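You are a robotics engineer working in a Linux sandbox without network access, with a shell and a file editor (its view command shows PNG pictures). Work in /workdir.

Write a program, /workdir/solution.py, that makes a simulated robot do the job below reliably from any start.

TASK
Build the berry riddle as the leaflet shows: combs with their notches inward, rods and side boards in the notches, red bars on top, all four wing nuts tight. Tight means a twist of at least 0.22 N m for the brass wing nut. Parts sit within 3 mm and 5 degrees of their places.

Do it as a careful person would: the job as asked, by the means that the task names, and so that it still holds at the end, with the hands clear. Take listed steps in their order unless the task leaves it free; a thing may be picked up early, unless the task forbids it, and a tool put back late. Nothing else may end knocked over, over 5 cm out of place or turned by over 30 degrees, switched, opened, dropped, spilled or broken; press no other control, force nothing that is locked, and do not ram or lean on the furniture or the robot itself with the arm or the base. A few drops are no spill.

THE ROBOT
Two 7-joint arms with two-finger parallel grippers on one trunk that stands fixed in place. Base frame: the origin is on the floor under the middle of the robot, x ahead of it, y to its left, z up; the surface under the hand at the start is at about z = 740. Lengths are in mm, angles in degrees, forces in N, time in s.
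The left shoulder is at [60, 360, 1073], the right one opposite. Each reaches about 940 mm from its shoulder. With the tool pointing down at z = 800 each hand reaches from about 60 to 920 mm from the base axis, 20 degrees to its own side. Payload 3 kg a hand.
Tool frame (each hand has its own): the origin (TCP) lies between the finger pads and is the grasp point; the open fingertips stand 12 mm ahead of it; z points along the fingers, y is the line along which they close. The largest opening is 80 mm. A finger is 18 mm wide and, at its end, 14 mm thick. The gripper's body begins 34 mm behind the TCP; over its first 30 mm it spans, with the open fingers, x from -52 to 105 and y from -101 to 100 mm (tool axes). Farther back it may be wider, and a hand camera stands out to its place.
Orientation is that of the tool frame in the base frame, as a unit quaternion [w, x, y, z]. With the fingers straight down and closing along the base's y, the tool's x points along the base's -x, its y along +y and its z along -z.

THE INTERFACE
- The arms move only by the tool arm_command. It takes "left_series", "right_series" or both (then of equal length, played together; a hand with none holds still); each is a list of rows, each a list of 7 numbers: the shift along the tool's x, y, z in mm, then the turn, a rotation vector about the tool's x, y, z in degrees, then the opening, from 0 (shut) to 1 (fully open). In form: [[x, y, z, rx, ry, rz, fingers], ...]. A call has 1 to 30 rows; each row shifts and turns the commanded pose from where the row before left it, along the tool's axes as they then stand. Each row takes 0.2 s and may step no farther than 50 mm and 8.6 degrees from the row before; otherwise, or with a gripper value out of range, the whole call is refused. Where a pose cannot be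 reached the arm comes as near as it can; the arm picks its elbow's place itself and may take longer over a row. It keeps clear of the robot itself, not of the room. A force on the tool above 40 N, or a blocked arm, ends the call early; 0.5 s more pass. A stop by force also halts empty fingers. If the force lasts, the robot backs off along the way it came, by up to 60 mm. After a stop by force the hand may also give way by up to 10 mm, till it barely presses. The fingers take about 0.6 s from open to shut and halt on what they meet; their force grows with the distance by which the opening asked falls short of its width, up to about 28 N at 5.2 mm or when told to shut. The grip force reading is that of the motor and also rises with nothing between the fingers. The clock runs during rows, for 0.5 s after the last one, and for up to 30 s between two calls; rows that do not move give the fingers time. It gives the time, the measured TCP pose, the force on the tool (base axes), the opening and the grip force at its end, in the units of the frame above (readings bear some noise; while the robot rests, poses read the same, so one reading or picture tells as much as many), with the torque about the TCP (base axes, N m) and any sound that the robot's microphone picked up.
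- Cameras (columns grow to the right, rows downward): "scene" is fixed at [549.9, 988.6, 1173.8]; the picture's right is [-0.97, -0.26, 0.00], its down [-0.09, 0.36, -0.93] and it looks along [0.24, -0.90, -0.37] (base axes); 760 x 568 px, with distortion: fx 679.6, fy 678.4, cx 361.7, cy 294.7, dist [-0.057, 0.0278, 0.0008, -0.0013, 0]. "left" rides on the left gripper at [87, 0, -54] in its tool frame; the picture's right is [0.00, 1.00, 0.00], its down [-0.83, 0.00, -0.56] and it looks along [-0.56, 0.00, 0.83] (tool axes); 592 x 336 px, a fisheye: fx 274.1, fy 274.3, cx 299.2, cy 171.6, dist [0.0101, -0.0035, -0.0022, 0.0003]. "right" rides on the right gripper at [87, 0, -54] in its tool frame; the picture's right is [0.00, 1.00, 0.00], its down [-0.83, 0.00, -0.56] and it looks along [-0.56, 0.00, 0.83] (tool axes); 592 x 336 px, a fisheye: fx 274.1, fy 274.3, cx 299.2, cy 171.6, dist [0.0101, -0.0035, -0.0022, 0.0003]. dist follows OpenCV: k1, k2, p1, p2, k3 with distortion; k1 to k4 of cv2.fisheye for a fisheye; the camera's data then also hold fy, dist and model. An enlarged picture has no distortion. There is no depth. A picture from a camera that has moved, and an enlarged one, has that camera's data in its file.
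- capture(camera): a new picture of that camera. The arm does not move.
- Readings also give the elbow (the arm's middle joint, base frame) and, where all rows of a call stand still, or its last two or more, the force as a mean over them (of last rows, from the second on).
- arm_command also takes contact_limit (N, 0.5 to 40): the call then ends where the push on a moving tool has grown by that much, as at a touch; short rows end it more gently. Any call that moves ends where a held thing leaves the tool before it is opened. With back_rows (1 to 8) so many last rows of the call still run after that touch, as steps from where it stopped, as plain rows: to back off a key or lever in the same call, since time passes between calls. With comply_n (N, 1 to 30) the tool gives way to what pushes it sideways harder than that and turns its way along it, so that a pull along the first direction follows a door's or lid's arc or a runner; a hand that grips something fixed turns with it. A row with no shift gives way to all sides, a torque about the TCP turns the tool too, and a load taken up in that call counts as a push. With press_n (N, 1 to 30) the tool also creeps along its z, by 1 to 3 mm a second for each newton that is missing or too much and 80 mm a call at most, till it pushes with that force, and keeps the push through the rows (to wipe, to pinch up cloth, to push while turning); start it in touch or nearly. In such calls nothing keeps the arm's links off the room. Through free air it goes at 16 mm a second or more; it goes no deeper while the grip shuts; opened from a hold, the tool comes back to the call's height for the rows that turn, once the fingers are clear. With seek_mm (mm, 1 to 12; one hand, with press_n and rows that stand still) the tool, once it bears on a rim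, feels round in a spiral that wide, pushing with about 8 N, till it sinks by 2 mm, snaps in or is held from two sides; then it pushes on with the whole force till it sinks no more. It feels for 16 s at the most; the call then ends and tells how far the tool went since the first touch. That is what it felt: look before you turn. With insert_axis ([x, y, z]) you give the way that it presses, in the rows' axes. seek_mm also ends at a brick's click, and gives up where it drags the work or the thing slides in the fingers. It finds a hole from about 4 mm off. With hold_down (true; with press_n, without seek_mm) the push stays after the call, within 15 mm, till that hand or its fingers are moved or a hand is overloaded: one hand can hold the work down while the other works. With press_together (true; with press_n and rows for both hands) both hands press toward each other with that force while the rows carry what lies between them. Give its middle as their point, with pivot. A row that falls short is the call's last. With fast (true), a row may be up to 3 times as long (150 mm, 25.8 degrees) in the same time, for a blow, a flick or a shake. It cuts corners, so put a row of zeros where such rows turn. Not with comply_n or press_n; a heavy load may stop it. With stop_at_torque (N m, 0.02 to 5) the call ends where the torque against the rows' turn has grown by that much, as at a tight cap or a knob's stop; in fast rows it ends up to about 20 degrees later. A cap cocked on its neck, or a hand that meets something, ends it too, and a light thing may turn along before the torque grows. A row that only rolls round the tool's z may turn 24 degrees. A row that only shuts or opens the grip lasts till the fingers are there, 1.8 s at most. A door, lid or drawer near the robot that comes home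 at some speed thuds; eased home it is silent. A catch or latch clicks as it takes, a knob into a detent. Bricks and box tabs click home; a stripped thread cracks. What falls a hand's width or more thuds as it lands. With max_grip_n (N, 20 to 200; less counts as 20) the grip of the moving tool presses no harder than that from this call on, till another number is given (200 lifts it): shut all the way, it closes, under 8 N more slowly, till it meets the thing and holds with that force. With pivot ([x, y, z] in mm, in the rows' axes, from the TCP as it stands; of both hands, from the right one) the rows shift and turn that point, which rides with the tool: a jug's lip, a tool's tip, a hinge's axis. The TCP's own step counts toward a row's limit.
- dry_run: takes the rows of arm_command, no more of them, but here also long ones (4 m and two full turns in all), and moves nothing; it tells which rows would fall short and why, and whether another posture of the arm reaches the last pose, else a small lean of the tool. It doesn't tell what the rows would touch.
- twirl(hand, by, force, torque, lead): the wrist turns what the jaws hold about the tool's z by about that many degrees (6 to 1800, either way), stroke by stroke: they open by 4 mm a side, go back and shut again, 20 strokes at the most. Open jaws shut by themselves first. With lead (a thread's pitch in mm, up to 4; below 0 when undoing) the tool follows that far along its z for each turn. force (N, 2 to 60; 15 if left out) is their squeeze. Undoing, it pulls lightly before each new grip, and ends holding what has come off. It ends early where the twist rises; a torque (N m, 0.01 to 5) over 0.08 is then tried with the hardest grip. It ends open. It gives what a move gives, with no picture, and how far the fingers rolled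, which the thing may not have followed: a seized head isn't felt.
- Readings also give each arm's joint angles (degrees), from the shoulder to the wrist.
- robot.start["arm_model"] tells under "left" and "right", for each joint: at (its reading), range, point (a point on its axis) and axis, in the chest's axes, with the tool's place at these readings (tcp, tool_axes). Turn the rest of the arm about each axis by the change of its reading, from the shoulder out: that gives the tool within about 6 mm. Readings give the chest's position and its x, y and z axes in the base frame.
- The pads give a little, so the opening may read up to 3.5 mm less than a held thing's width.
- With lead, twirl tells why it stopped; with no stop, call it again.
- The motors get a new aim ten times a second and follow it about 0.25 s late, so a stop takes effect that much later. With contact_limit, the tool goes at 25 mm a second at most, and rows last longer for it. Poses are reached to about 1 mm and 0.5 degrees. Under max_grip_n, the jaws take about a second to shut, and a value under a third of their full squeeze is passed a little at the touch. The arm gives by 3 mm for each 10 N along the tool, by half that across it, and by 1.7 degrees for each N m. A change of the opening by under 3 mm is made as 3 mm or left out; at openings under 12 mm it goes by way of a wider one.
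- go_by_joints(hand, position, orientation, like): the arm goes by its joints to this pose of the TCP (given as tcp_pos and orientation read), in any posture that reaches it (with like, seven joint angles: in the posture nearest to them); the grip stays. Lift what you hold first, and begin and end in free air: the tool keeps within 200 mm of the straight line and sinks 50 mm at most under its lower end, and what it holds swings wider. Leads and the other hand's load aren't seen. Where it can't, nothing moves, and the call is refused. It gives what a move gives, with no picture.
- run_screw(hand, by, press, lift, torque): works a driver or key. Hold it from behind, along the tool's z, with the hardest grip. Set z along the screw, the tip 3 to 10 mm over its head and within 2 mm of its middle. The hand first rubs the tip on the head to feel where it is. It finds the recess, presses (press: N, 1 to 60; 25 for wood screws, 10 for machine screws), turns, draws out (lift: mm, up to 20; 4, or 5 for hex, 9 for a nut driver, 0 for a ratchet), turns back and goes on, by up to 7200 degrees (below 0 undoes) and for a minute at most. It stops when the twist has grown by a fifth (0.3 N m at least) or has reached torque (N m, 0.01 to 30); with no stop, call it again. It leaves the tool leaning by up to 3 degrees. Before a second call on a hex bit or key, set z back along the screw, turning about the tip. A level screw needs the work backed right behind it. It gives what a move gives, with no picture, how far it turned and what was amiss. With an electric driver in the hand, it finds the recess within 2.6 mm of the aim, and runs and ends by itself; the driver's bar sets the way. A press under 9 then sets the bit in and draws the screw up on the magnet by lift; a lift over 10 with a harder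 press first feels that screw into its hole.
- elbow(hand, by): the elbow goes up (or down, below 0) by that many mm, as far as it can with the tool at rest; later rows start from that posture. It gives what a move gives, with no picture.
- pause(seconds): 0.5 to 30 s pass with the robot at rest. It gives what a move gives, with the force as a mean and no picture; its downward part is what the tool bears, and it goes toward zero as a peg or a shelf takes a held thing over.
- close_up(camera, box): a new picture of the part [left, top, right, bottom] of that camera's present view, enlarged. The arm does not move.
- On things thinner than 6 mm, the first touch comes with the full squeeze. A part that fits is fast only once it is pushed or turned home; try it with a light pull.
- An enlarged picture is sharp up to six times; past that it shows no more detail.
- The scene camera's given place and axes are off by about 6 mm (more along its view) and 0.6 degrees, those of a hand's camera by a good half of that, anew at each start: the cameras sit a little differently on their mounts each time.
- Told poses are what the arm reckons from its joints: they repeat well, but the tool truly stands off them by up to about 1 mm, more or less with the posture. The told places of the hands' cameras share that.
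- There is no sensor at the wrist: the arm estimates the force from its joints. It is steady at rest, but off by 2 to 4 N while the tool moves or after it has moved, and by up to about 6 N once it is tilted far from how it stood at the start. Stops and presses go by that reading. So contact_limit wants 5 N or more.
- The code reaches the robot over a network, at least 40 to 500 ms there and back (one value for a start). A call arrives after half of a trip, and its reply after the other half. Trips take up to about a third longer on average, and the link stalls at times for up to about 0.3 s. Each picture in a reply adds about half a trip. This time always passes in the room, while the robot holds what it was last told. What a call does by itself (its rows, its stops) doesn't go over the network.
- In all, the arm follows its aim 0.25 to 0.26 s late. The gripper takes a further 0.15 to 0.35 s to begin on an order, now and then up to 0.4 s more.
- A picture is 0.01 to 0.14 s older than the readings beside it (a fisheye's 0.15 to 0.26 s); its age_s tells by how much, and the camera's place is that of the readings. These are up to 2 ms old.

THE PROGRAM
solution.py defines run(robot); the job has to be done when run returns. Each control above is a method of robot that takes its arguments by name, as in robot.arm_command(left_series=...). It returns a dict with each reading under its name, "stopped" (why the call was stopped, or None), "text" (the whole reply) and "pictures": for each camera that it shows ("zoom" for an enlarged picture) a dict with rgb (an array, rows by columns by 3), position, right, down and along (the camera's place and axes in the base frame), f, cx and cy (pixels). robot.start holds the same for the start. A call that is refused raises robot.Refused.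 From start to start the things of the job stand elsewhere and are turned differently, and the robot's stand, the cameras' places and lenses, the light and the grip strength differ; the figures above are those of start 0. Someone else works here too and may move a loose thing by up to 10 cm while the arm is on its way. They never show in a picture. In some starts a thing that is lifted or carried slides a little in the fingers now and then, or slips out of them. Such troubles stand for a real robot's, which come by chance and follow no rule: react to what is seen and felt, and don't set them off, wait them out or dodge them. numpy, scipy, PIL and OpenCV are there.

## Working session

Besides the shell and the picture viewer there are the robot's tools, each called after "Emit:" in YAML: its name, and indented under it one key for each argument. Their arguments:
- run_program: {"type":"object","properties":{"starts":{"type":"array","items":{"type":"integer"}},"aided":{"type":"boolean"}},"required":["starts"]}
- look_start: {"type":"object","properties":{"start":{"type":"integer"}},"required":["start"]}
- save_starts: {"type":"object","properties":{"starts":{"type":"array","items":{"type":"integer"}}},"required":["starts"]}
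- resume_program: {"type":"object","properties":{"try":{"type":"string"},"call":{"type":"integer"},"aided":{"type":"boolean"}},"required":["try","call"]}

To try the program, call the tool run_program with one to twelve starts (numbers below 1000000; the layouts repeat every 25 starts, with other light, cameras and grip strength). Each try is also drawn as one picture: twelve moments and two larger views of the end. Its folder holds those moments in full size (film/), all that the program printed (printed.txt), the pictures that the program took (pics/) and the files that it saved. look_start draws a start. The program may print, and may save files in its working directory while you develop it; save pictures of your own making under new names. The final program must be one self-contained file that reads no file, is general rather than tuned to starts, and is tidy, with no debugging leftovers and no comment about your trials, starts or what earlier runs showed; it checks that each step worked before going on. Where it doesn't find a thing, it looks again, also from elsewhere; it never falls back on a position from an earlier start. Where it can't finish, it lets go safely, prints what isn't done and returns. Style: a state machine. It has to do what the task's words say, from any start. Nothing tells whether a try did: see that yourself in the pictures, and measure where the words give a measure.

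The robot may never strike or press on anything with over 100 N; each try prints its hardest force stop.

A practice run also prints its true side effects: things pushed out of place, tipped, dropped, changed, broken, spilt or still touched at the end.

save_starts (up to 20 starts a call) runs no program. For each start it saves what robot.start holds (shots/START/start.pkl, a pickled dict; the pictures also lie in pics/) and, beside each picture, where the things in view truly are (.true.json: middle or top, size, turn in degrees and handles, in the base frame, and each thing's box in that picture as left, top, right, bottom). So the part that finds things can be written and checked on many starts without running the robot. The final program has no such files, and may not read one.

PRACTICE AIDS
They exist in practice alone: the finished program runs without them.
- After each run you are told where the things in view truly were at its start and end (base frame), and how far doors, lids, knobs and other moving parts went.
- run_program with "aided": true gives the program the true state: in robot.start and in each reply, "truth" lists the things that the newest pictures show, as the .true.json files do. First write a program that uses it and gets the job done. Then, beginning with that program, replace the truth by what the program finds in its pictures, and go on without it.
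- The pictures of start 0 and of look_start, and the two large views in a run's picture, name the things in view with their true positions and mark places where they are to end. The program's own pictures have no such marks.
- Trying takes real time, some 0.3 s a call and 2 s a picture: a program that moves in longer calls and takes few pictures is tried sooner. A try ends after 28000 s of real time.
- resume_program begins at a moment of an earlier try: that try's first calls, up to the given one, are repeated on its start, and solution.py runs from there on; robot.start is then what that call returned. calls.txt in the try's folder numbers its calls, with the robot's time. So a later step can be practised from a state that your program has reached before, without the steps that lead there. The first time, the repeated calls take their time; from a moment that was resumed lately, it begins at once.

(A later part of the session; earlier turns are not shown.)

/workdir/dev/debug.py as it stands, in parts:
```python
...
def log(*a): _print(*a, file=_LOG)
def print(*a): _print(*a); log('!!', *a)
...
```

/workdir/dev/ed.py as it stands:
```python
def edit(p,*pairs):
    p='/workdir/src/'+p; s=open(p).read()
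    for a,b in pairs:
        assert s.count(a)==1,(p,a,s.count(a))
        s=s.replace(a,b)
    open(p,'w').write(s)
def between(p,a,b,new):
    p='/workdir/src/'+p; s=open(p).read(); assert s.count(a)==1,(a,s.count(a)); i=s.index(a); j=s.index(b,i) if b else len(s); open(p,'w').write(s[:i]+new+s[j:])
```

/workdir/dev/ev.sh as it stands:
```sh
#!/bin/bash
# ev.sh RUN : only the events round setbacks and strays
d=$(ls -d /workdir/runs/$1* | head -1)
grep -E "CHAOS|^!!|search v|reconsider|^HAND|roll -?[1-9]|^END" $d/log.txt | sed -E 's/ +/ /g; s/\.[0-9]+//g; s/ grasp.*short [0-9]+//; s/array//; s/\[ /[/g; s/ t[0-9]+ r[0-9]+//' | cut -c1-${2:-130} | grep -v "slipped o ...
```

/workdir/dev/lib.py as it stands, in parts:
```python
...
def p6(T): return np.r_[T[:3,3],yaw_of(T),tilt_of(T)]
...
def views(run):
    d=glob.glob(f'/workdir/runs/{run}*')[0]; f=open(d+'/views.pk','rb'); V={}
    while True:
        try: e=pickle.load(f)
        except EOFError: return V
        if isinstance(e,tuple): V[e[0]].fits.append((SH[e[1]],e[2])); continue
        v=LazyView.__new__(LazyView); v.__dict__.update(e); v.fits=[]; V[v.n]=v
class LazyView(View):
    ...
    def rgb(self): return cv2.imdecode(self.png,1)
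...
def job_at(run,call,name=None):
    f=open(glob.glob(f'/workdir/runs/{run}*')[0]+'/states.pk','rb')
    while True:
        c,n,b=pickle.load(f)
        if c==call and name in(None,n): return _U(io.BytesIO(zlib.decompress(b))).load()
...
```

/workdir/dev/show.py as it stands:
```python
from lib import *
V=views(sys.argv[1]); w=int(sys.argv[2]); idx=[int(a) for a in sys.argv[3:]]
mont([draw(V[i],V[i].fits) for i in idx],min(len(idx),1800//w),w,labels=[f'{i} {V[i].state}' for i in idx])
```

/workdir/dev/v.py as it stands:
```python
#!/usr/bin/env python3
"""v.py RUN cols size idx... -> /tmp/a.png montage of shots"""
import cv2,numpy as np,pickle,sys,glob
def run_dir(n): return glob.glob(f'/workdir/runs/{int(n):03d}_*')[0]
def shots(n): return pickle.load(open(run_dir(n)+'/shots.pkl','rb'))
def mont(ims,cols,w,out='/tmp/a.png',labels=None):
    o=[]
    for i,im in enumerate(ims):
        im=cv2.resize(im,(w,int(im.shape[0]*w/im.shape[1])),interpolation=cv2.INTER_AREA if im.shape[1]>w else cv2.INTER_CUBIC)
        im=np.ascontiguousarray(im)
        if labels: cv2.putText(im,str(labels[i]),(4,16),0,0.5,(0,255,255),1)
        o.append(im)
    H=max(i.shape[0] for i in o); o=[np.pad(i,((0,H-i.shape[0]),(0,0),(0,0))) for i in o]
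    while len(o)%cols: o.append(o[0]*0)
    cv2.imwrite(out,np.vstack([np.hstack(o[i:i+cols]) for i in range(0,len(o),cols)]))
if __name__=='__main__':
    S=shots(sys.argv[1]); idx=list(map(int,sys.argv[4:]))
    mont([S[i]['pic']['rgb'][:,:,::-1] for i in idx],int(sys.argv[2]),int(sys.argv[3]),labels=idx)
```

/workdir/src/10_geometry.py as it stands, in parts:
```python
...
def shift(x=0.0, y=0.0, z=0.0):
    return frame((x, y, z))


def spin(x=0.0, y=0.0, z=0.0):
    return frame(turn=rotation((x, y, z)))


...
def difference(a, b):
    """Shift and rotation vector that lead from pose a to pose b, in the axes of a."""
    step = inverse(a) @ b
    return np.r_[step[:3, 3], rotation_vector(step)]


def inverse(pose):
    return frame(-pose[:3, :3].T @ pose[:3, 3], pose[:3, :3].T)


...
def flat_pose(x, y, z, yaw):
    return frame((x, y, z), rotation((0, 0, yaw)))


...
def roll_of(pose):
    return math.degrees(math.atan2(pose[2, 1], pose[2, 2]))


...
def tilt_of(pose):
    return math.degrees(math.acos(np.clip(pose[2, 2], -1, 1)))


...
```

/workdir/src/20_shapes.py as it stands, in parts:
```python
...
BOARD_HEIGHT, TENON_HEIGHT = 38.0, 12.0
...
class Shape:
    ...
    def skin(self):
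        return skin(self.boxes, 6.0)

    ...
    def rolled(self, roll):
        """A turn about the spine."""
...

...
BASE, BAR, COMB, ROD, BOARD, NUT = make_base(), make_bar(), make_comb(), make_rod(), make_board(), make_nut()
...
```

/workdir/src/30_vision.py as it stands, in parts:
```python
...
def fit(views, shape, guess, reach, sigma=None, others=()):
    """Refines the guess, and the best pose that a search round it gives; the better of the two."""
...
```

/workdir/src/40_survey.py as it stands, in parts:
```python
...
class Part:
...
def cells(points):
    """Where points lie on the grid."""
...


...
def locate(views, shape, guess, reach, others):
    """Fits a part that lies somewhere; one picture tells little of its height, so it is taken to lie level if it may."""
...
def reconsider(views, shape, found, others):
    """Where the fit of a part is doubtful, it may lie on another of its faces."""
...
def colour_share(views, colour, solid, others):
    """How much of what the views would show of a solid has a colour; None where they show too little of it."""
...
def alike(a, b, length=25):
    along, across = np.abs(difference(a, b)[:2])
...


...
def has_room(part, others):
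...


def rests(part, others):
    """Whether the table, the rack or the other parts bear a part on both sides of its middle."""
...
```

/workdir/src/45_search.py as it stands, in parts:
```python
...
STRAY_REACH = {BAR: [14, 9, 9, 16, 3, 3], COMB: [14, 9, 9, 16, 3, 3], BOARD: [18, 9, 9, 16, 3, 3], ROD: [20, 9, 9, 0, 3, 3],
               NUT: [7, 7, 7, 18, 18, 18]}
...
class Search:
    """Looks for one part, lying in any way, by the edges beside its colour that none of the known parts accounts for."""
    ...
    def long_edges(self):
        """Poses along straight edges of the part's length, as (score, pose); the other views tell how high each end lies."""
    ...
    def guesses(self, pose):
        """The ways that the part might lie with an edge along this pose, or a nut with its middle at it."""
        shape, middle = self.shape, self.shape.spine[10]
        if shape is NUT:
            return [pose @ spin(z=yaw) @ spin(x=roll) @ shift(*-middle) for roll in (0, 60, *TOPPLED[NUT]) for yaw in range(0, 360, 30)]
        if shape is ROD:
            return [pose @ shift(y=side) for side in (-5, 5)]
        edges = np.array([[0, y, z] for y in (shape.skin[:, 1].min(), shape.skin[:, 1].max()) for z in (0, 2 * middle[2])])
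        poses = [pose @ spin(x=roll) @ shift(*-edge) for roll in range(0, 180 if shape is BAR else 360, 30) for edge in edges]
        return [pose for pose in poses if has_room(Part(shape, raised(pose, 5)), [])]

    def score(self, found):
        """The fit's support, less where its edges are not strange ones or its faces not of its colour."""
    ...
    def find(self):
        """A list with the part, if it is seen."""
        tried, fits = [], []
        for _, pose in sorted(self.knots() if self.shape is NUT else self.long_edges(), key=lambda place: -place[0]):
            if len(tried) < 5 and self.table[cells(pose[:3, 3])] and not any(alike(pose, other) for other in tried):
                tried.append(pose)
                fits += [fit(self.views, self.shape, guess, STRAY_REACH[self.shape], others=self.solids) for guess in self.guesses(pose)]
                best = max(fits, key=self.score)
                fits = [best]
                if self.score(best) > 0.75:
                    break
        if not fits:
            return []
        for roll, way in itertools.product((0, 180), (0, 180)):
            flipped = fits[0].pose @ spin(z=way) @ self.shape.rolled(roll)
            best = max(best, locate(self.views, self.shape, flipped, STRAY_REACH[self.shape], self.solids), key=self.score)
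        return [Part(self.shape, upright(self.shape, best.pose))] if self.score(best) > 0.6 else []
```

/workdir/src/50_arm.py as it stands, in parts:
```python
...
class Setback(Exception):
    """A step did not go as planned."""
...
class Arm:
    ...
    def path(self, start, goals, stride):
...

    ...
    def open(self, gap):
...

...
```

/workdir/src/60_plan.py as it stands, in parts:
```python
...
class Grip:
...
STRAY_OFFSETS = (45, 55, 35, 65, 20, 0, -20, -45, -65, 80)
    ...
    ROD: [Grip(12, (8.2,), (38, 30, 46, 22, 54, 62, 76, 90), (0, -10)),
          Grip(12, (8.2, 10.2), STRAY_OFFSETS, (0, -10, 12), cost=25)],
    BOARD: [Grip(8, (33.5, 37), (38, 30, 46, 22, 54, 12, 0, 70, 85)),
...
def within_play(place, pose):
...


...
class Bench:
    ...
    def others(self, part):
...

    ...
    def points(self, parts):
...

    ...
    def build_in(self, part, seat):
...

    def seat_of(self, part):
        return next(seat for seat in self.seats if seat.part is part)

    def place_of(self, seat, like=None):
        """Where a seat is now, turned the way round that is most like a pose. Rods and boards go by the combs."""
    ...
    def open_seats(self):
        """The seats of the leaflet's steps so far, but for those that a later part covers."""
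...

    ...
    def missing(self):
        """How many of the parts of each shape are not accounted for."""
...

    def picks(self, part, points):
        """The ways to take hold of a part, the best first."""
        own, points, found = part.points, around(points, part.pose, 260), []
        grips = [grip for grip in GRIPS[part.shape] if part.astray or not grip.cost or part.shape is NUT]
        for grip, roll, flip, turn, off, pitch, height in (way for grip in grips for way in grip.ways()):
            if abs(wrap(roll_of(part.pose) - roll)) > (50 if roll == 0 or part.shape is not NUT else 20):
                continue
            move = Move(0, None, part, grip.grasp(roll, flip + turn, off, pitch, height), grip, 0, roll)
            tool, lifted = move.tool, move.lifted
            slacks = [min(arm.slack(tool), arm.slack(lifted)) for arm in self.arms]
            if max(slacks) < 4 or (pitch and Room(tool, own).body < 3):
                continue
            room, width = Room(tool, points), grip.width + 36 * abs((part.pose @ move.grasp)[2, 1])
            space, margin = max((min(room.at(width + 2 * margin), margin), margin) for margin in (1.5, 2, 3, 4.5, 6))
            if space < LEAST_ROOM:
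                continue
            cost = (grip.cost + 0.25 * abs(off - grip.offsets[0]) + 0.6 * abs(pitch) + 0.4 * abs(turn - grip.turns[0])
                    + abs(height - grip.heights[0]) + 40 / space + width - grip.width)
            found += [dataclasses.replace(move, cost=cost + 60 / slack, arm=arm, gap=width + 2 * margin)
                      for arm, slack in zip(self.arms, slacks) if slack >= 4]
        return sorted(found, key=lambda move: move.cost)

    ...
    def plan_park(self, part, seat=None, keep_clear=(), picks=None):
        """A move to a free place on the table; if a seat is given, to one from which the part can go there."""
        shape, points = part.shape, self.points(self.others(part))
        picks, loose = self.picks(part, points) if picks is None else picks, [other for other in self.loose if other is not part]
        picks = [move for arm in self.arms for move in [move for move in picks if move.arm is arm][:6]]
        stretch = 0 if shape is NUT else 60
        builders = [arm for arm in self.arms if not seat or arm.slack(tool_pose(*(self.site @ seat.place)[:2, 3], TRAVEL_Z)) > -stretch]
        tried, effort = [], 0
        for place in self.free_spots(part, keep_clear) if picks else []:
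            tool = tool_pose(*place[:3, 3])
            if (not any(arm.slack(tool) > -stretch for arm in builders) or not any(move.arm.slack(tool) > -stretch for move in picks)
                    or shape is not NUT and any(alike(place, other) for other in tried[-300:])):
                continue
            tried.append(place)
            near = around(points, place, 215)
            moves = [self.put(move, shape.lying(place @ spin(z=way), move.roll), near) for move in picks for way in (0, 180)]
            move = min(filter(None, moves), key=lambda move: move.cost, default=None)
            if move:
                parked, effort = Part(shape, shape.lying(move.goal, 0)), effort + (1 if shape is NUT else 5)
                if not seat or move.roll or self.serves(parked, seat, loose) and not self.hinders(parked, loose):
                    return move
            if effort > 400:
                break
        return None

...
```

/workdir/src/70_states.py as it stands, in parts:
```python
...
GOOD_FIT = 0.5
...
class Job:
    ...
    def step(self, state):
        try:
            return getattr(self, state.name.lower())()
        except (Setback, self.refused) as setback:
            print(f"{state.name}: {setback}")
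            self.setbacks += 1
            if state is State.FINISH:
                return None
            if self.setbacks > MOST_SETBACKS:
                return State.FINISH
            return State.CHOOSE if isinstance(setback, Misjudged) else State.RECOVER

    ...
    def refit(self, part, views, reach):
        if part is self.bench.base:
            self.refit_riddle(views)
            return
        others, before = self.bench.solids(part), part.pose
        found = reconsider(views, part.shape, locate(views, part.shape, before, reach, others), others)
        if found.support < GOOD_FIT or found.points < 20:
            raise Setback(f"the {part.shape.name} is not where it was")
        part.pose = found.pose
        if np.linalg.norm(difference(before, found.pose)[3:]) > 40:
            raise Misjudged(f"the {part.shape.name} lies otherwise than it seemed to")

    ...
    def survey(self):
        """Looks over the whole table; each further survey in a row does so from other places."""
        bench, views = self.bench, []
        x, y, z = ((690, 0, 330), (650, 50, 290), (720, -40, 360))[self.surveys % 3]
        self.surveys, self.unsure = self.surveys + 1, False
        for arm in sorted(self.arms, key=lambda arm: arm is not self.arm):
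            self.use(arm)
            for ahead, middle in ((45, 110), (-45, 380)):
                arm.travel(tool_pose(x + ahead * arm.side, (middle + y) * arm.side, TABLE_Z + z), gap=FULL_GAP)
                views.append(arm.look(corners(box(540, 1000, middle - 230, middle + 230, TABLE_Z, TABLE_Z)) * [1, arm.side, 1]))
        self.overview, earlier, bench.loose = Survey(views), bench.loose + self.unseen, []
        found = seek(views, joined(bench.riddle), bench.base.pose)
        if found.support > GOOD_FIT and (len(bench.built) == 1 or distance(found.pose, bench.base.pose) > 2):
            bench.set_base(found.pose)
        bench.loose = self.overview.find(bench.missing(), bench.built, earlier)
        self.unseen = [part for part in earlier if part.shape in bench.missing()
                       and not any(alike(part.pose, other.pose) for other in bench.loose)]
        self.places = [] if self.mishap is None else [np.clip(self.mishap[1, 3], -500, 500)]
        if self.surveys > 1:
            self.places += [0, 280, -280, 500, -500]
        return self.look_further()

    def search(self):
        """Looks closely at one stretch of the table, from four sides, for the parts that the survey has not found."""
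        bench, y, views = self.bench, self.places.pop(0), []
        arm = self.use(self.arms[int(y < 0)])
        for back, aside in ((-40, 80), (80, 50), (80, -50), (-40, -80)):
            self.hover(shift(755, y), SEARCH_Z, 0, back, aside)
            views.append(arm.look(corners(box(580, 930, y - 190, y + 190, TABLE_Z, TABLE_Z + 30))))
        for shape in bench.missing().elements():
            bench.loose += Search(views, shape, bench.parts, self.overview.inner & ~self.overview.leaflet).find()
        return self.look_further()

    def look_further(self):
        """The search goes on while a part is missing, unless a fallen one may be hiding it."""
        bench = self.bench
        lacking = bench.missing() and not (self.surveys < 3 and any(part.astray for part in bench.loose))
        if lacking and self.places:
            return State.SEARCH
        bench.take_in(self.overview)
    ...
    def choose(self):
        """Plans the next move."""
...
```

```bash
cd /workdir && awk '/^PICK c454/,/^PICK c600/' runs/033_start78/log.txt | grep -E "^PICK|^!!|found|fit v[0-9]+ rod|refine v[0-9]+ rod|search|CHAOS" | cut -c1-190 | head -60
```

```text
PICK c454 t1001 r1068 left rod at [769.74 387.78 758.02  -0.02   0.  ] to [698.96   2.05 786.04 -90.04   0.  ] grasp [-38.    0.    8.2] gap 24.000000000012008 short 0 roll 0
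    fit v143 rod s1.00 n305 [ 0.14 -0.31  0.79  0.    0.09 -0.12]
    refine v143 rod s1.00 n302 [ 0.03  0.    0.    0.   -0.   -0.  ]
    fit v144 rod s1.00 n245 [0.22 0.1  0.49 0.   0.13 0.03]
    refine v144 rod s1.00 n245 [ 0.02  0.01  0.   -0.    0.   -0.  ]
!! PICK: the part has slipped out of the left hand
    refine v145 rod s0.99 n351 [ 0.15  0.28  0.    0.   -0.    0.02]
    refine v145 rod s0.00 n0 [-0.21 -0.24  0.    0.    0.   -0.01]
    refine v145 rod s0.01 n5 [ 0.    0.1  -0.    0.    0.    0.06]
    refine v145 rod s0.02 n11 [ 0.06 -0.32  0.   -0.    0.    0.15]
    refine v145 rod s0.23 n93 [-0.04 -0.58  0.   -0.    0.    0.06]
    refine v145 rod s0.01 n4 [-0.12 -0.13  0.    0.    0.    0.03]
    refine v145 rod s0.01 n7 [-0.02  0.18 -0.    0.   -0.   -0.06]
    found 14 rod 731 372 763 y7 t2; bar 891 -308 740 y2 t0; bar 829 -395 740 y7 t0; rod 770 303 758 y-0 t0; board 740 -460 740 y0 t0; rod 769 183 759 y-0 t0; rod 770 347 758 y-0 t0; board 61
PICK c478 t1041 r1130 left rod at [731.02 372.46 763.15   6.7    2.19] to [740. 500. 746. 180.   0.] grasp [-62.    0.    8.2] gap 18.0 short 0 roll 0
    fit v151 rod s0.87 n242 [ 0.    0.33  0.79  0.    0.13 -0.01]
    fit v152 rod s0.88 n194 [ 0.    0.14  0.14  0.    0.27 -0.01]
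!! PICK: the part has slipped out of the left hand
    refine v153 rod s0.82 n386 [ 0.19 -0.08  0.07  0.    0.   -0.  ]
    refine v153 rod s0.03 n14 [ 0.58  0.3   0.    0.   -0.    0.12]
    refine v153 rod s0.02 n10 [ 0.51  0.15 -0.    0.    0.    0.04]
    refine v153 rod s0.02 n10 [ 0.39  1.34  0.   -0.   -0.    0.15]
    refine v153 rod s0.04 n17 [0.49 0.06 0.   0.   0.   0.07]
    refine v153 rod s0.02 n8 [ 0.36  0.16  0.   -0.    0.    0.01]
    refine v153 rod s0.02 n8 [ 0.49  0.2   0.   -0.    0.    0.06]
    found 14 bar 829 -395 740 y7 t0; bar 890 -308 740 y2 t0; rod 770 347 758 y-0 t0; rod 770 304 758 y-0 t0; board 610 283 740 y90 t0; rod 776 264 758 y1 t0; rod 770 183 758 y-0 t0; rod 770 
PICK c501 t1095 r1186 left rod at [770.2  346.67 758.02  -0.07   0.  ] to [699.22   2.44 786.05 -90.1    0.  ] grasp [-38.    0.    8.2] gap 24.000000000101323 short 0 roll 0
    fit v159 rod s0.99 n303 [-0.49 -0.26 -0.12 -0.   -0.23  0.03]
    refine v159 rod s0.98 n302 [ 0.01 -0.    0.    0.   -0.   -0.  ]
    fit v160 rod s1.00 n246 [ 0.08  0.17  0.14  0.    0.12 -0.04]
    refine v160 rod s1.00 n246 [ 0.01  0.    0.   -0.    0.   -0.  ]
    fit v161 rod s1.00 n124 [ 0.18 -0.14  0.66 -0.    0.19  0.01]
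    fit v163 rod s0.95 n125 [-0.05  0.06 -0.62  0.    0.24 -0.  ]
    fit v164 rod s0.98 n122 [ 0.03  0.02  0.65 -0.   -0.29  0.01]
    refine v165 rod s0.86 n454 [-0.18 -0.04  0.09  0.    0.   -0.05]
    refine v165 rod s0.95 n437 [-0.17  0.36  0.08 -0.    0.01  0.  ]
PICK c526 t1145 r1212 left rod at [770.19 303.57 758.03  -0.05   0.  ] to [665.14   2.34 786.05 -90.09   0.  ] grasp [-38.    0.    8.2] gap 24.000000000003645 short 0 roll 0
    fit v167 rod s1.00 n303 [-0.4  -0.11  0.07  0.   -0.12 -0.08]
    refine v167 rod s1.00 n302 [ 0.01 -0.    0.    0.   -0.    0.  ]
    fit v168 rod s1.00 n245 [0.12 0.05 0.35 0.   0.11 0.01]
    refine v168 rod s1.00 n247 [ 0.01  0.01  0.   -0.    0.   -0.  ]
    fit v169 rod s1.00 n123 [ 0.08 -0.11  0.5   0.    0.27  0.09]
    fit v171 rod s0.98 n124 [-0.07 -0.01 -0.43  0.    0.25 -0.05]
    fit v172 rod s0.97 n120 [ 0.01 -0.03  0.62 -0.   -0.4  -0.04]
    refine v173 rod s0.91 n479 [ 0.25  0.01  0.08 -0.    0.01  0.04]
    refine v173 rod s0.97 n446 [ 0.58  0.04  0.05 -0.    0.01  0.  ]
    refine v173 rod s0.97 n452 [ 0.34 -0.17  0.04 -0.    0.   -0.05]
PICK c553 t1184 r1236 left rod at [775.99 263.79 758.04   0.5    0.  ] to [630.94   2.29 786.02 -90.09   0.  ] grasp [-38.    0.    8.2] gap 24.000000000026937 short 0 roll 0
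    fit v175 rod s1.00 n302 [-0.39 -0.34  0.46  0.   -0.03 -0.16]
    refine v175 rod s1.00 n305 [ 0.05  0.01  0.    0.   -0.   -0.  ]
    fit v176 rod s1.00 n243 [0.15 0.16 0.41 0.   0.15 0.04]
    refine v176 rod s1.00 n244 [ 0.01  0.01  0.   -0.    0.   -0.01]
    fit v177 rod s1.00 n124 [-0.07 -0.16  1.16 -0.    0.32 -0.02]
    fit v179 rod s0.88 n119 [-0.05 -0.01 -0.35  0.    0.12 -0.02]
    fit v180 rod s0.84 n104 [ 0.04 -0.01  0.28 -0.   -0.1  -0.04]
    refine v181 rod s0.88 n460 [-0.17  0.09  0.09 -0.    0.    0.02]
    refine v181 rod s0.96 n443 [-0.6   0.05  0.07 -0.    0.01  0.04]
    refine v181 rod s0.94 n438 [-0.13  0.    0.06 -0.    0.01  0.05]
    refine v181 rod s0.90 n475 [ 0.11  0.07  0.08 -0.    0.01  0.14]
PICK c577 t1219 r1259 left rod at [765.89 401.49 749.74  15.48   0.15] to [716.21   2.17 786.05 -90.06   0.  ] grasp [-38.    0.    8.2] gap 24.0 short 11.5 roll 0
```

```bash
cd /workdir && awk '/^PICK c577/,/^PICK c800/' runs/033_start78/log.txt | grep -E "^PICK|^!!|found|  fit v[0-9]+ rod|search|CHAOS" | cut -c1-150 | head -34; ./py dev/show.py 033_start78 450 183 186 188 189
```

```text
PICK c577 t1219 r1259 left rod at [765.89 401.49 749.74  15.48   0.15] to [716.21   2.17 786.05 -90.06   0.  ] grasp [-38.    0.    8.2] gap 24.0 shor
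    fit v183 rod s0.47 n145 [ 0.09  3.56 -0.3   0.    0.09 -0.03]
!! PICK: the rod is not where it was
    fit v184 rod s0.76 n242 [  8.25 -12.7   -0.53   0.    -2.97   2.02]
    found 11 bar 829 -395 740 y7 t0; bar 890 -307 740 y2 t0; board 740 -460 740 y0 t0; rod 769 183 760 y-0 t0; board 610 284 740 y90 t0; rod 770 221 7
PICK c592 t1244 r1289 left rod at [763.85 403.53 748.    15.49   0.17] to [716.49   2.38 786.03 -90.07   0.  ] grasp [-38.    0.    8.2] gap 24.0 shor
    fit v190 rod s0.47 n146 [ 0.41  0.58 -0.35  0.    0.12 -0.05]
!! PICK: the rod is not where it was
    found 11 bar 829 -395 740 y7 t0; bar 890 -308 740 y2 t0; rod 769 183 759 y-0 t0; board 610 283 740 y90 t0; rod 770 221 758 y-0 t0; board 739 -460 
PICK c608 t1281 r1327 left rod at [766.13 401.74 749.04  15.49   0.16] to [716.16   2.5  786.02 -90.06   0.  ] grasp [-38.    0.    8.2] gap 24.0 shor
    fit v197 rod s0.48 n148 [ 0.41  3.54 -0.05  0.    0.14 -0.03]
!! PICK: the rod is not where it was
    found 11 bar 890 -308 740 y2 t0; bar 829 -395 740 y7 t0; board 740 -461 740 y0 t0; rod 769 183 758 y-0 t0; rod 770 222 758 y-0 t0; board 610 284 7
PICK c624 t1324 r1378 left rod at [772.73 408.72 746.    15.37   0.  ] to [715.83   2.33 786.04 -90.07   0.  ] grasp [-38.    0.    8.2] gap 24.000000
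    fit v204 rod s0.47 n147 [ 0.78 -1.34  0.05  0.    0.2   0.56]
!! PICK: the rod is not where it was
    found 11 bar 891 -308 740 y2 t0; bar 829 -395 740 y7 t0; board 740 -461 740 y0 t0; rod 770 183 758 y-0 t0; rod 770 222 758 y-0 t0; board 610 284 7
PICK c640 t1363 r1418 left rod at [773.74 406.3  748.34  15.48   0.2 ] to [716.02   1.97 786.04 -90.04   0.  ] grasp [-38.    0.    8.2] gap 24.0 shor
    fit v211 rod s0.47 n145 [ 0.    0.9  -0.48  0.    0.07 -0.01]
!! PICK: the rod is not where it was
    found 11 bar 829 -395 740 y7 t0; bar 890 -308 740 y2 t0; rod 769 183 759 y-0 t0; board 610 283 740 y90 t0; rod 770 222 759 y-0 t0; board 739 -460 
PICK c656 t1399 r1449 left rod at [776.25 404.55 749.12  15.51   0.18] to [716.62   2.22 786.02 -90.07   0.  ] grasp [-38.    0.    8.2] gap 24.0 shor
    fit v218 rod s0.47 n147 [ 0.76  3.32 -0.27 -0.    0.1  -0.05]
!! PICK: the rod is not where it was
    found 11 rod 763 392 765 y15 t0; bar 890 -308 740 y2 t0; bar 829 -395 740 y7 t0; board 740 -461 740 y0 t0; rod 770 183 758 y-0 t0; rod 770 222 758
PICK c672 t1436 r1479 left rod at [763.41 391.83 764.88  15.49   0.2 ] to [780. 392. 746. -90.   0.] grasp [-38.    0.    8.2] gap 24.0 short 0 roll 0
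    fit v225 rod s1.00 n305 [ 0.07  0.11 -0.4   0.   -0.32 -0.07]
    fit v226 rod s1.00 n247 [ 0.12  0.17  0.19 -0.    0.11  0.02]
    fit v227 rod s1.00 n125 [ 0.26 -0.34 -0.14  0.    0.35 -0.27]
    fit v228 rod s1.00 n126 [-0.02 -0.   -0.21 -0.    0.05  0.05]
    found 11 bar 829 -395 740 y7 t0; bar 891 -308 740 y2 t0; board 740 -461 740 y0 t0; rod 769 183 758 y-0 t0; board 610 284 740 y90 t0; rod 769 222 7
PICK c703 t1498 r1519 left rod at [780.16 392.73 746.   -90.19   0.  ] to [715.99   2.05 786.06 -90.06   0.  ] grasp [-38.    0.    8.2] gap 24.000000
    fit v235 rod s1.00 n312 [-0.27  0.1   1.12  0.   -0.01 -0.04]
    fit v236 rod s1.00 n244 [ 0.15 -0.27  0.42  0.    0.02 -0.02]
```

View /tmp/a.png

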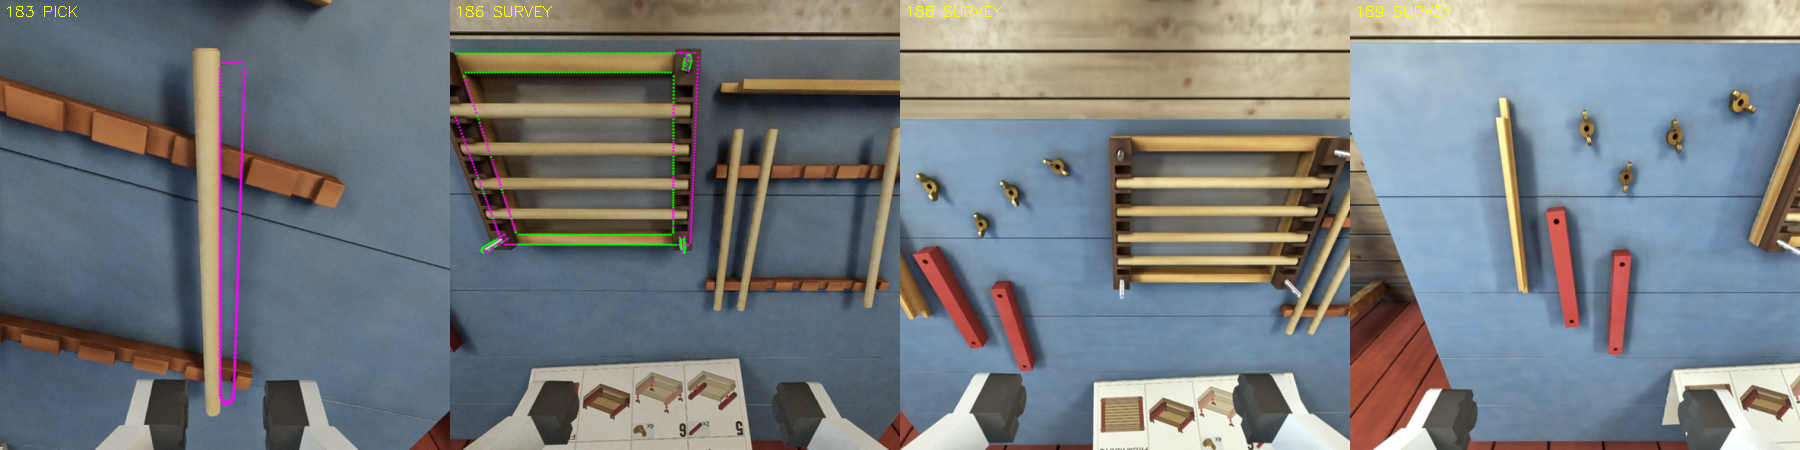

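```bash
cd /workdir && python3 - <<'E'
import sys; sys.path.insert(0,'dev')
from ed import *
edit('70_states.py',
('''        found = reconsider(views, part.shape, locate(views, part.shape, before, reach, others), others)
        if found.support < GOOD_FIT or found.points < 20:
            raise Setback(f"the {part.shape.name} is not where it was")
        part.pose = found.pose
        if np.linalg.norm(difference(before, found.pose)[3:]) > 40:
''','''        near = locate(views, part.shape, before, reach, others)
        far = locate(views, part.shape, before, np.multiply(reach, 3), others) if near.support < 0.7 else near
        strayed = far.support > near.support + 0.25
        found = reconsider(views, part.shape, far if strayed else near, others)
        if found.support < GOOD_FIT or found.points < 20:
            raise Setback(f"the {part.shape.name} is not where it was")
        part.pose = found.pose
        if strayed or np.linalg.norm(difference(before, found.pose)[3:]) > 40:
'''))
edit('60_plan.py',
('''          Grip(12, (8.2, 10.2), STRAY_OFFSETS, (0, -10, 12), cost=25)],''','''          Grip(12, (8.2, 10.2), STRAY_OFFSETS, (0, -10, 12), cost=25),
          Grip(12, (8.2,), (100, 112, 119, 124, -100, -112, -119, -124), cost=60)],'''),
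('''    def picks(self, part, points):
        """The ways to take hold of a part, the best first."""''','''    def picks(self, part, points, any_grip=False):
        """The ways to take hold of a part, the best first."""'''),
('''if part.astray or not grip.cost or part.shape is NUT]''','''if any_grip or part.astray or not grip.cost or part.shape is NUT]'''),
('''        picks, loose = self.picks(part, points) if picks is None else picks, [other for other in self.loose if other is not part]
''','''        picks = self.picks(part, points, any_grip=True) if picks is None else picks
        loose = [other for other in self.loose if other is not part]
'''))
edit('45_search.py',
('''        tried, fits = [], []
''','''        tried, best = [], None
'''),
('''                fits += [fit(self.views, self.shape, guess, STRAY_REACH[self.shape], others=self.solids) for guess in self.guesses(pose)]
                best = max(fits, key=self.score)
                fits = [best]
                if self.score(best) > 0.75:
                    break
        if not fits:
            return []
        for roll, way in itertools.product((0, 180), (0, 180)):
            flipped = fits[0].pose @ spin(z=way) @ self.shape.rolled(roll)
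            best = max(best, locate(self.views, self.shape, flipped, STRAY_REACH[self.shape], self.solids), key=self.score)
''','''                fits = [fit(self.views, self.shape, guess, STRAY_REACH[self.shape], others=self.solids) for guess in self.guesses(pose)]
                best = max(filter(None, [best, *fits]), key=self.score, default=None)
                if best and self.score(best) > 0.75:
                    break
        if not best:
            return []
        for flipped in [best.pose @ spin(z=way) @ self.shape.rolled(roll) for roll in (0, 180) for way in (0, 180)]:
            best = max(best, locate(self.views, self.shape, flipped, STRAY_REACH[self.shape], self.solids), key=self.score)
'''))
E
cat > /tmp/t5.py <<'E'
from lib import *
import time
j=job_at('033_start75',None or int([l for l in open('runs/033_start75/log.txt') if l.startswith('CHOOSE')][-1].split()[1][1:]),'CHOOSE'); j.surveys=0
s=j.choose(); m=j.move; print(s,m and (m.arm.name,m.part.shape.name,p6(m.part.pose),p6(m.goal),m.cost,inverse(m.grasp)[:3,3],m.gap))
def near_state(run,v,name):
    V=views(run); c=max(int(l.split()[1][1:]) for l in open(glob.glob(f'runs/{run}')[0]+'/log.txt') if l.startswith(name+' ') and int(l.split()[1][1:])<V[v].call)
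    j=job_at(run,c,name); vs=[V[k] for k in range(v,v+4)]
    for x in vs: x.corrections=j.arms[0].corrections
    return j,vs
for run,v,T in (('033_start71',122,flat_pose(665,57,792,90)),('033_start73',164,None)):
    j,vs=near_state(run,v,'SEARCH'); b=j.bench
    print([t for t in vs[0].truth if 'board' in t['name']])
    S=Search(vs,BOARD,b.parts,j.overview.inner&~j.overview.leaflet)
    print('known',[(p.shape.name,p6(p.pose).round()) for p in b.parts if p.shape in(ROD,BOARD)][-4:])
    cands=sorted(S.long_edges(),key=lambda p:-p[0]); tried=[]
    for sc,pose in cands:
        if len(tried)<6 and not any(alike(pose,o) for o in tried): tried.append(pose); print('  cand %.2f'%sc,p6(pose),S.table[cells(pose[:3,3])])
    if T is None:
        t=[t for t in vs[0].truth if 'board' in t['name'] and t['centre'][1]>0][0]
        Ts=[flat_pose(*t['centre'],t['yaw'])@spin(y=s*t['tilt'])@spin(x=r)@shift(z=-19) for s in(1,-1) for r in (0,90,180,-90)]
    else: Ts=[T]
    for T in Ts:
        f=fit(vs,BOARD,T,STRAY_REACH[BOARD],others=S.solids); p=Part(BOARD,f.pose)
        print('  ',p6(f.pose),round(roll_of(f.pose)),'sup %.2f'%f.support,f.points,'score %.2f'%S.score(f),has_room(p,S.known),rests(p,S.known),colour_share(vs,'wood',(BOARD.cores,f.pose),[]))
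E
./py /tmp/t5.py
```

```text
State.PICK ('left', 'rod', array([758.43, 325.01, 764.53,  -0.37,   0.3 ]), array([600., 296., 746., -90.,   0.]), np.float64(89.66598558520477), array([-124. ,    0. ,    8.2]), np.float64(24.0))
[{'name': 'side board', 'centre': [729.0, -472.0, 759.0], 'size': [247.0, 8.0, 38.0], 'yaw': -180.0, 'tilt': 0, 'foot_top_z': [740.0, 778.0]}, {'name': 'side board', 'centre': [666.0, 57.0, 811.0], 'size': [247.0, 8.0, 38.0], 'yaw': -90.0, 'tilt': 0, 'foot_top_z': [792.0, 830.0]}]
known [('rod', array([630.,   2., 786., -90.,   0.])), ('rod', array([716.,   2., 786., -90.,   0.])), ('rod', array([681.,   1., 786., -90.,   0.])), ('board', array([ 729., -472.,  740.,    0.,    0.]))]
  cand 0.70 [641.46   2.87 786.69  89.44   0.67] True
  cand 0.64 [658.95  55.94 800.78  89.48   1.5 ] True
  cand 0.63 [658.1   13.48 786.88  89.69   0.67] True
  cand 0.54 [679.89  38.51 751.55  89.23   0.68] True
  cand 0.50 [668.38 -15.21 748.    89.99   0.  ] True
  cand 0.47 [696.01  53.22 791.7   89.6    0.99] True
   [666.66  56.85 792.24  89.67   0.43] 0 sup 0.90 1324 score 0.90 True True 0.9993507602938664
[{'name': 'side board', 'centre': [869.0, -424.0, 759.0], 'size': [247.0, 8.0, 38.0], 'yaw': -180.0, 'tilt': 0, 'foot_top_z': [740.0, 778.0]}, {'name': 'side board', 'centre': [624.0, 223.0, 788.0], 'size': [247.0, 8.0, 38.0], 'yaw': -91.0, 'tilt': 14, 'foot_top_z': [740.0, 837.0]}]
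known [('rod', array([711.,  -1., 786., -91.,   0.])), ('rod', array([677.,  -2., 786.,  89.,   0.])), ('rod', array([643.,  -1., 786.,  89.,   0.])), ('board', array([ 869., -425.,  740.,    0.,    0.]))]
  cand 0.69 [624.54 222.32 792.97  88.71  14.08] True
  cand 0.33 [578.42  45.43 776.09  90.44  12.06] True
  cand 0.27 [755.02 -13.11 757.92  91.59   6.95] True
  cand 0.25 [645.59 212.21 746.27  96.89  15.46] True
  cand 0.17 [660.18  -3.46 751.86  88.27  10.93] True
  cand 0.16 [643.68 176.8  743.    89.55   0.  ] True
   [621.56 211.99 764.93 -93.23  13.76] -9 sup 0.23 295 score 0.00 False False 0.7145591577939945
   [635.86 221.48 801.26 -94.92  81.51] 81 sup 0.13 191 score 0.00 False False 0.34458620598568296
   [619.5  220.25 801.86 -88.77 163.48] -167 sup 0.21 283 score 0.00 True False 0.5400957186478117
   [614.05 212.   786.35 -94.3  105.06] -105 sup 0.13 169 score 0.00 False False 0.45569620253164556
   [624.26 218.59 769.63 -91.19  13.77] 0 sup 0.81 1462 score 0.81 True True 0.9906701613484983
   [654.7  214.94 791.47 -91.32  88.75] 89 sup 0.42 592 score 0.00 True False 0.5232686369651521
   [623.8  210.3  811.41 -91.31 165.92] -179 sup 0.67 1213 score 0.67 True True 0.9357454634081492
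   [616.17 207.02 792.28 -91.31  84.44] -84 sup 0.36 515 score 0.00 True False 0.5497735853115487
```

```bash
cd /workdir && python3 - <<'E'
import sys; sys.path.insert(0,'dev')
from ed import *
edit('45_search.py',
('''        edges = np.array([[0, y, z] for y in (shape.skin[:, 1].min(), shape.skin[:, 1].max()) for z in (0, 2 * middle[2])])
''','''        if shape is BOARD:   # its upper edge in one view is easily matched with its lower one in another
            edges = np.outer(np.linspace(0, BOARD_HEIGHT, 4), Z)
        else:
            edges = np.array([[0, y, z] for y in (-12, 12) for z in (0, 2 * middle[2])])
'''))
edit('70_states.py',
('''        for shape in bench.missing().elements():
            bench.loose += Search(views, shape, bench.parts, self.overview.inner & ~self.overview.leaflet).find()
        return self.look_further()

    def look_further(self):
        """The search goes on while a part is missing, unless a fallen one may be hiding it."""
        bench = self.bench
        lacking = bench.missing() and not (self.surveys < 3 and any(part.astray for part in bench.loose))
        if lacking and self.places:
''','''        for shape in sorted(bench.missing().elements(), key=(BAR, COMB, BOARD, ROD, NUT).index):
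            if self.lacks_parts():
                bench.take_note(Search(views, shape, bench.parts, self.overview.inner & ~self.overview.leaflet).find())
        return self.look_further()

    def lacks_parts(self):
        """Whether a part is missing, unless a fallen one may be hiding it."""
        return self.bench.missing() and not (self.surveys < 3 and any(part.astray for part in self.bench.loose))

    def look_further(self):
        bench, lacking = self.bench, self.lacks_parts()
        if lacking and self.places:
'''),
('''        bench.loose = self.overview.find(bench.missing(), bench.built, earlier)
''','''        bench.take_note(self.overview.find(bench.missing(), bench.built, earlier))
'''),
('''        except (Setback, self.refused) as setback:''','''        except (Setback, self.refused, ValueError, cv2.error) as setback:'''))
edit('60_plan.py',
('''    def seat_of(self, part):''','''    def take_note(self, parts):
        """Adds parts that have been found; one of them may lie in its seat."""
        for part in parts:
            self.loose.append(part)
            for seat in self.open_seats():
                place = self.place_of(seat, part.pose)
                if seat.shape is part.shape and not seat.part and (np.abs(difference(place, part.pose)) < [4, 2.5, 2.5, 180, 1, 2]).all():
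                    if part.shape is ROD or tilt_of(part.pose) < 4:
                        self.build_in(part, seat)
                        part.pose = within_play(place, part.pose)

    def seat_of(self, part):'''))
E
cat dev/srch.py; ./py dev/srch.py 033_start71 122:board & ./py dev/srch.py 033_start73 164:board; wait
```

```text
# srch.py RUN firstview[:shape] ... : replays SEARCH states
from lib import *
from lib import _U
import sys,time
run=sys.argv[1]; V=views(run)
def state_before(call,name):
    f=open(glob.glob(f'/workdir/runs/{run}*')[0]+'/states.pk','rb'); best=None
    while True:
        try: c,n,b=pickle.load(f)
        except EOFError: break
        if c<call and n==name: best=b
    return _U(io.BytesIO(zlib.decompress(best))).load()
ims=[]
for a in sys.argv[2:]:
    n,sh=a.split(':'); n=int(n); vs=[V[n+i] for i in range(4)]; j=state_before(vs[0].call,'SEARCH')
    for v in vs: v.corrections=j.arms[0].corrections
    t=time.time(); S=Search(vs,SH[sh],j.bench.parts,j.overview.inner&~j.overview.leaflet); r=S.find()
    print(a,'%.0fs'%(time.time()-t),[(p6(p.pose),round(roll_of(p.pose)),round(S.score(refine(vs,p.shape,p.pose,p.pose,[.1]*6,S.solids)),2)) for p in r], dict((k.name,v) for k,v in j.bench.missing().items()))
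    for v,m in zip(vs,S.masks):
        im=draw(v,[(p.shape,p.pose) for p in r]); im[m]=(0,0,255); ims.append(im)
w=380; ims=[cv2.resize(i,(w,w),interpolation=cv2.INTER_AREA) for i in ims]
cv2.imwrite('/tmp/a.png',np.vstack([np.hstack(ims[i:i+4]) for i in range(0,len(ims),4)]))
122:board 24s [(array([640.64,   3.89, 782.11,  89.43, 104.94]), 105, 0.58)] {'rod': 2, 'board': 1}
164:board 26s [(array([624.27, 218.6 , 769.63,  88.81,  13.77]), 0, 0.81)] {'board': 1}
```

```bash
cd /workdir && cat > /tmp/t6.py <<'E'
from lib import *
exec(open('/tmp/t5.py').read().split("def near_state")[1].split("for run,v,T")[0].join(["def near_state",""]))
j,vs=near_state('033_start71',122,'SEARCH'); b=j.bench
S=Search(vs,BOARD,b.parts,j.overview.inner&~j.overview.leaflet); tried=[]
for sc,pose in sorted(S.long_edges(),key=lambda p:-p[0]):
    if len(tried)<3 and not any(alike(pose,o) for o in tried):
        tried.append(pose); F=[fit(vs,BOARD,g,STRAY_REACH[BOARD],others=S.solids) for g in S.guesses(pose)]
        F.sort(key=lambda f:-S.score(f)); print(p6(pose))
        for f in F[:3]: print('    ',p6(f.pose),round(roll_of(f.pose)),'%.2f %.2f'%(f.support,S.score(f)),f.points)
E
./py /tmp/t6.py
```

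```text
[641.46   2.87 786.69  89.44   0.67]
     [640.64   3.89 782.11  89.43 104.94] 105 0.79 0.79 664
     [649.     4.07 783.64  89.55  20.08] -20 0.68 0.68 1053
     [649.05  13.36 783.61  89.55  20.01] -20 0.67 0.67 1031
[658.95  55.94 800.78  89.48   1.5 ]
     [666.66  56.85 792.23  89.67   0.43] 0 0.90 0.90 1321
     [666.43  56.92 830.13  89.68 179.23] 179 0.75 0.75 1147
     [667.12  72.62 792.08  89.69   0.95] -1 0.72 0.72 1056
[658.1   13.48 786.88  89.69   0.67]
     [649.09  17.65 783.59  89.55  20.03] -20 0.66 0.66 1023
     [649.9   19.88 808.8   89.5  177.27] 177 0.65 0.65 1035
     [658.47  13.11 795.89  89.73 172.08] -172 0.61 0.61 868
```

```bash
cd /workdir && sed -i 's/if best and self.score(best) > 0.75:/if best and self.score(best) > 0.85:/' src/45_search.py && dev/ev.sh 033_start77 140 | tail -22 | head -14; cat > /tmp/t7.py <<'E'
from lib import *
cs=[int(l.split()[1][1:]) for l in open('runs/033_start77/log.txt') if l.startswith('CHOOSE')]
for c in cs[-4:]:
    j=job_at('033_start77',c,'CHOOSE'); b=j.bench
    for p in b.loose: print(c,p6(p.pose),round(roll_of(p.pose)),len(b.picks(p,b.points(b.others(p)))))
V=views('033_start77'); k=[n for n,v in V.items() if v.state=='SEARCH'][-4:]
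mont([V[i].rgb[:,:,::-1] for i in k[:3]],3,600,labels=k)
E
./py /tmp/t7.py
```

```text
2 !! ENTER: the rod is not seen in the fingers
CHAOS board [679 -497 853 -90 179]
CHAOS nut [628. -67 914 -151 179]
search v185 nut 74s []
search v193 nut 77s []
search v197 nut 63s []
search v201 nut 42s []
search v205 nut 36s []
search v209 nut 52s []
search v213 nut 15s []
CHAOS nut [598 -120 849 -179 178]
search v236 nut 28s [(([633, -57, 790, 37, 22]), 14)]
CHAOS nut [672. -210. 885 113 150]
CHAOS nut [667 -75 901 -158 173]
957 [ 666.62 -215.45  740.    153.58    0.  ] 0 14
993 [668.95 -96.17 794.03 -79.85  57.68] -57 0
1015 [668.81 -96.22 793.43 105.63  59.75] 60 0
1037 [669.13 -96.18 793.37 104.31  57.66] 58 0
```

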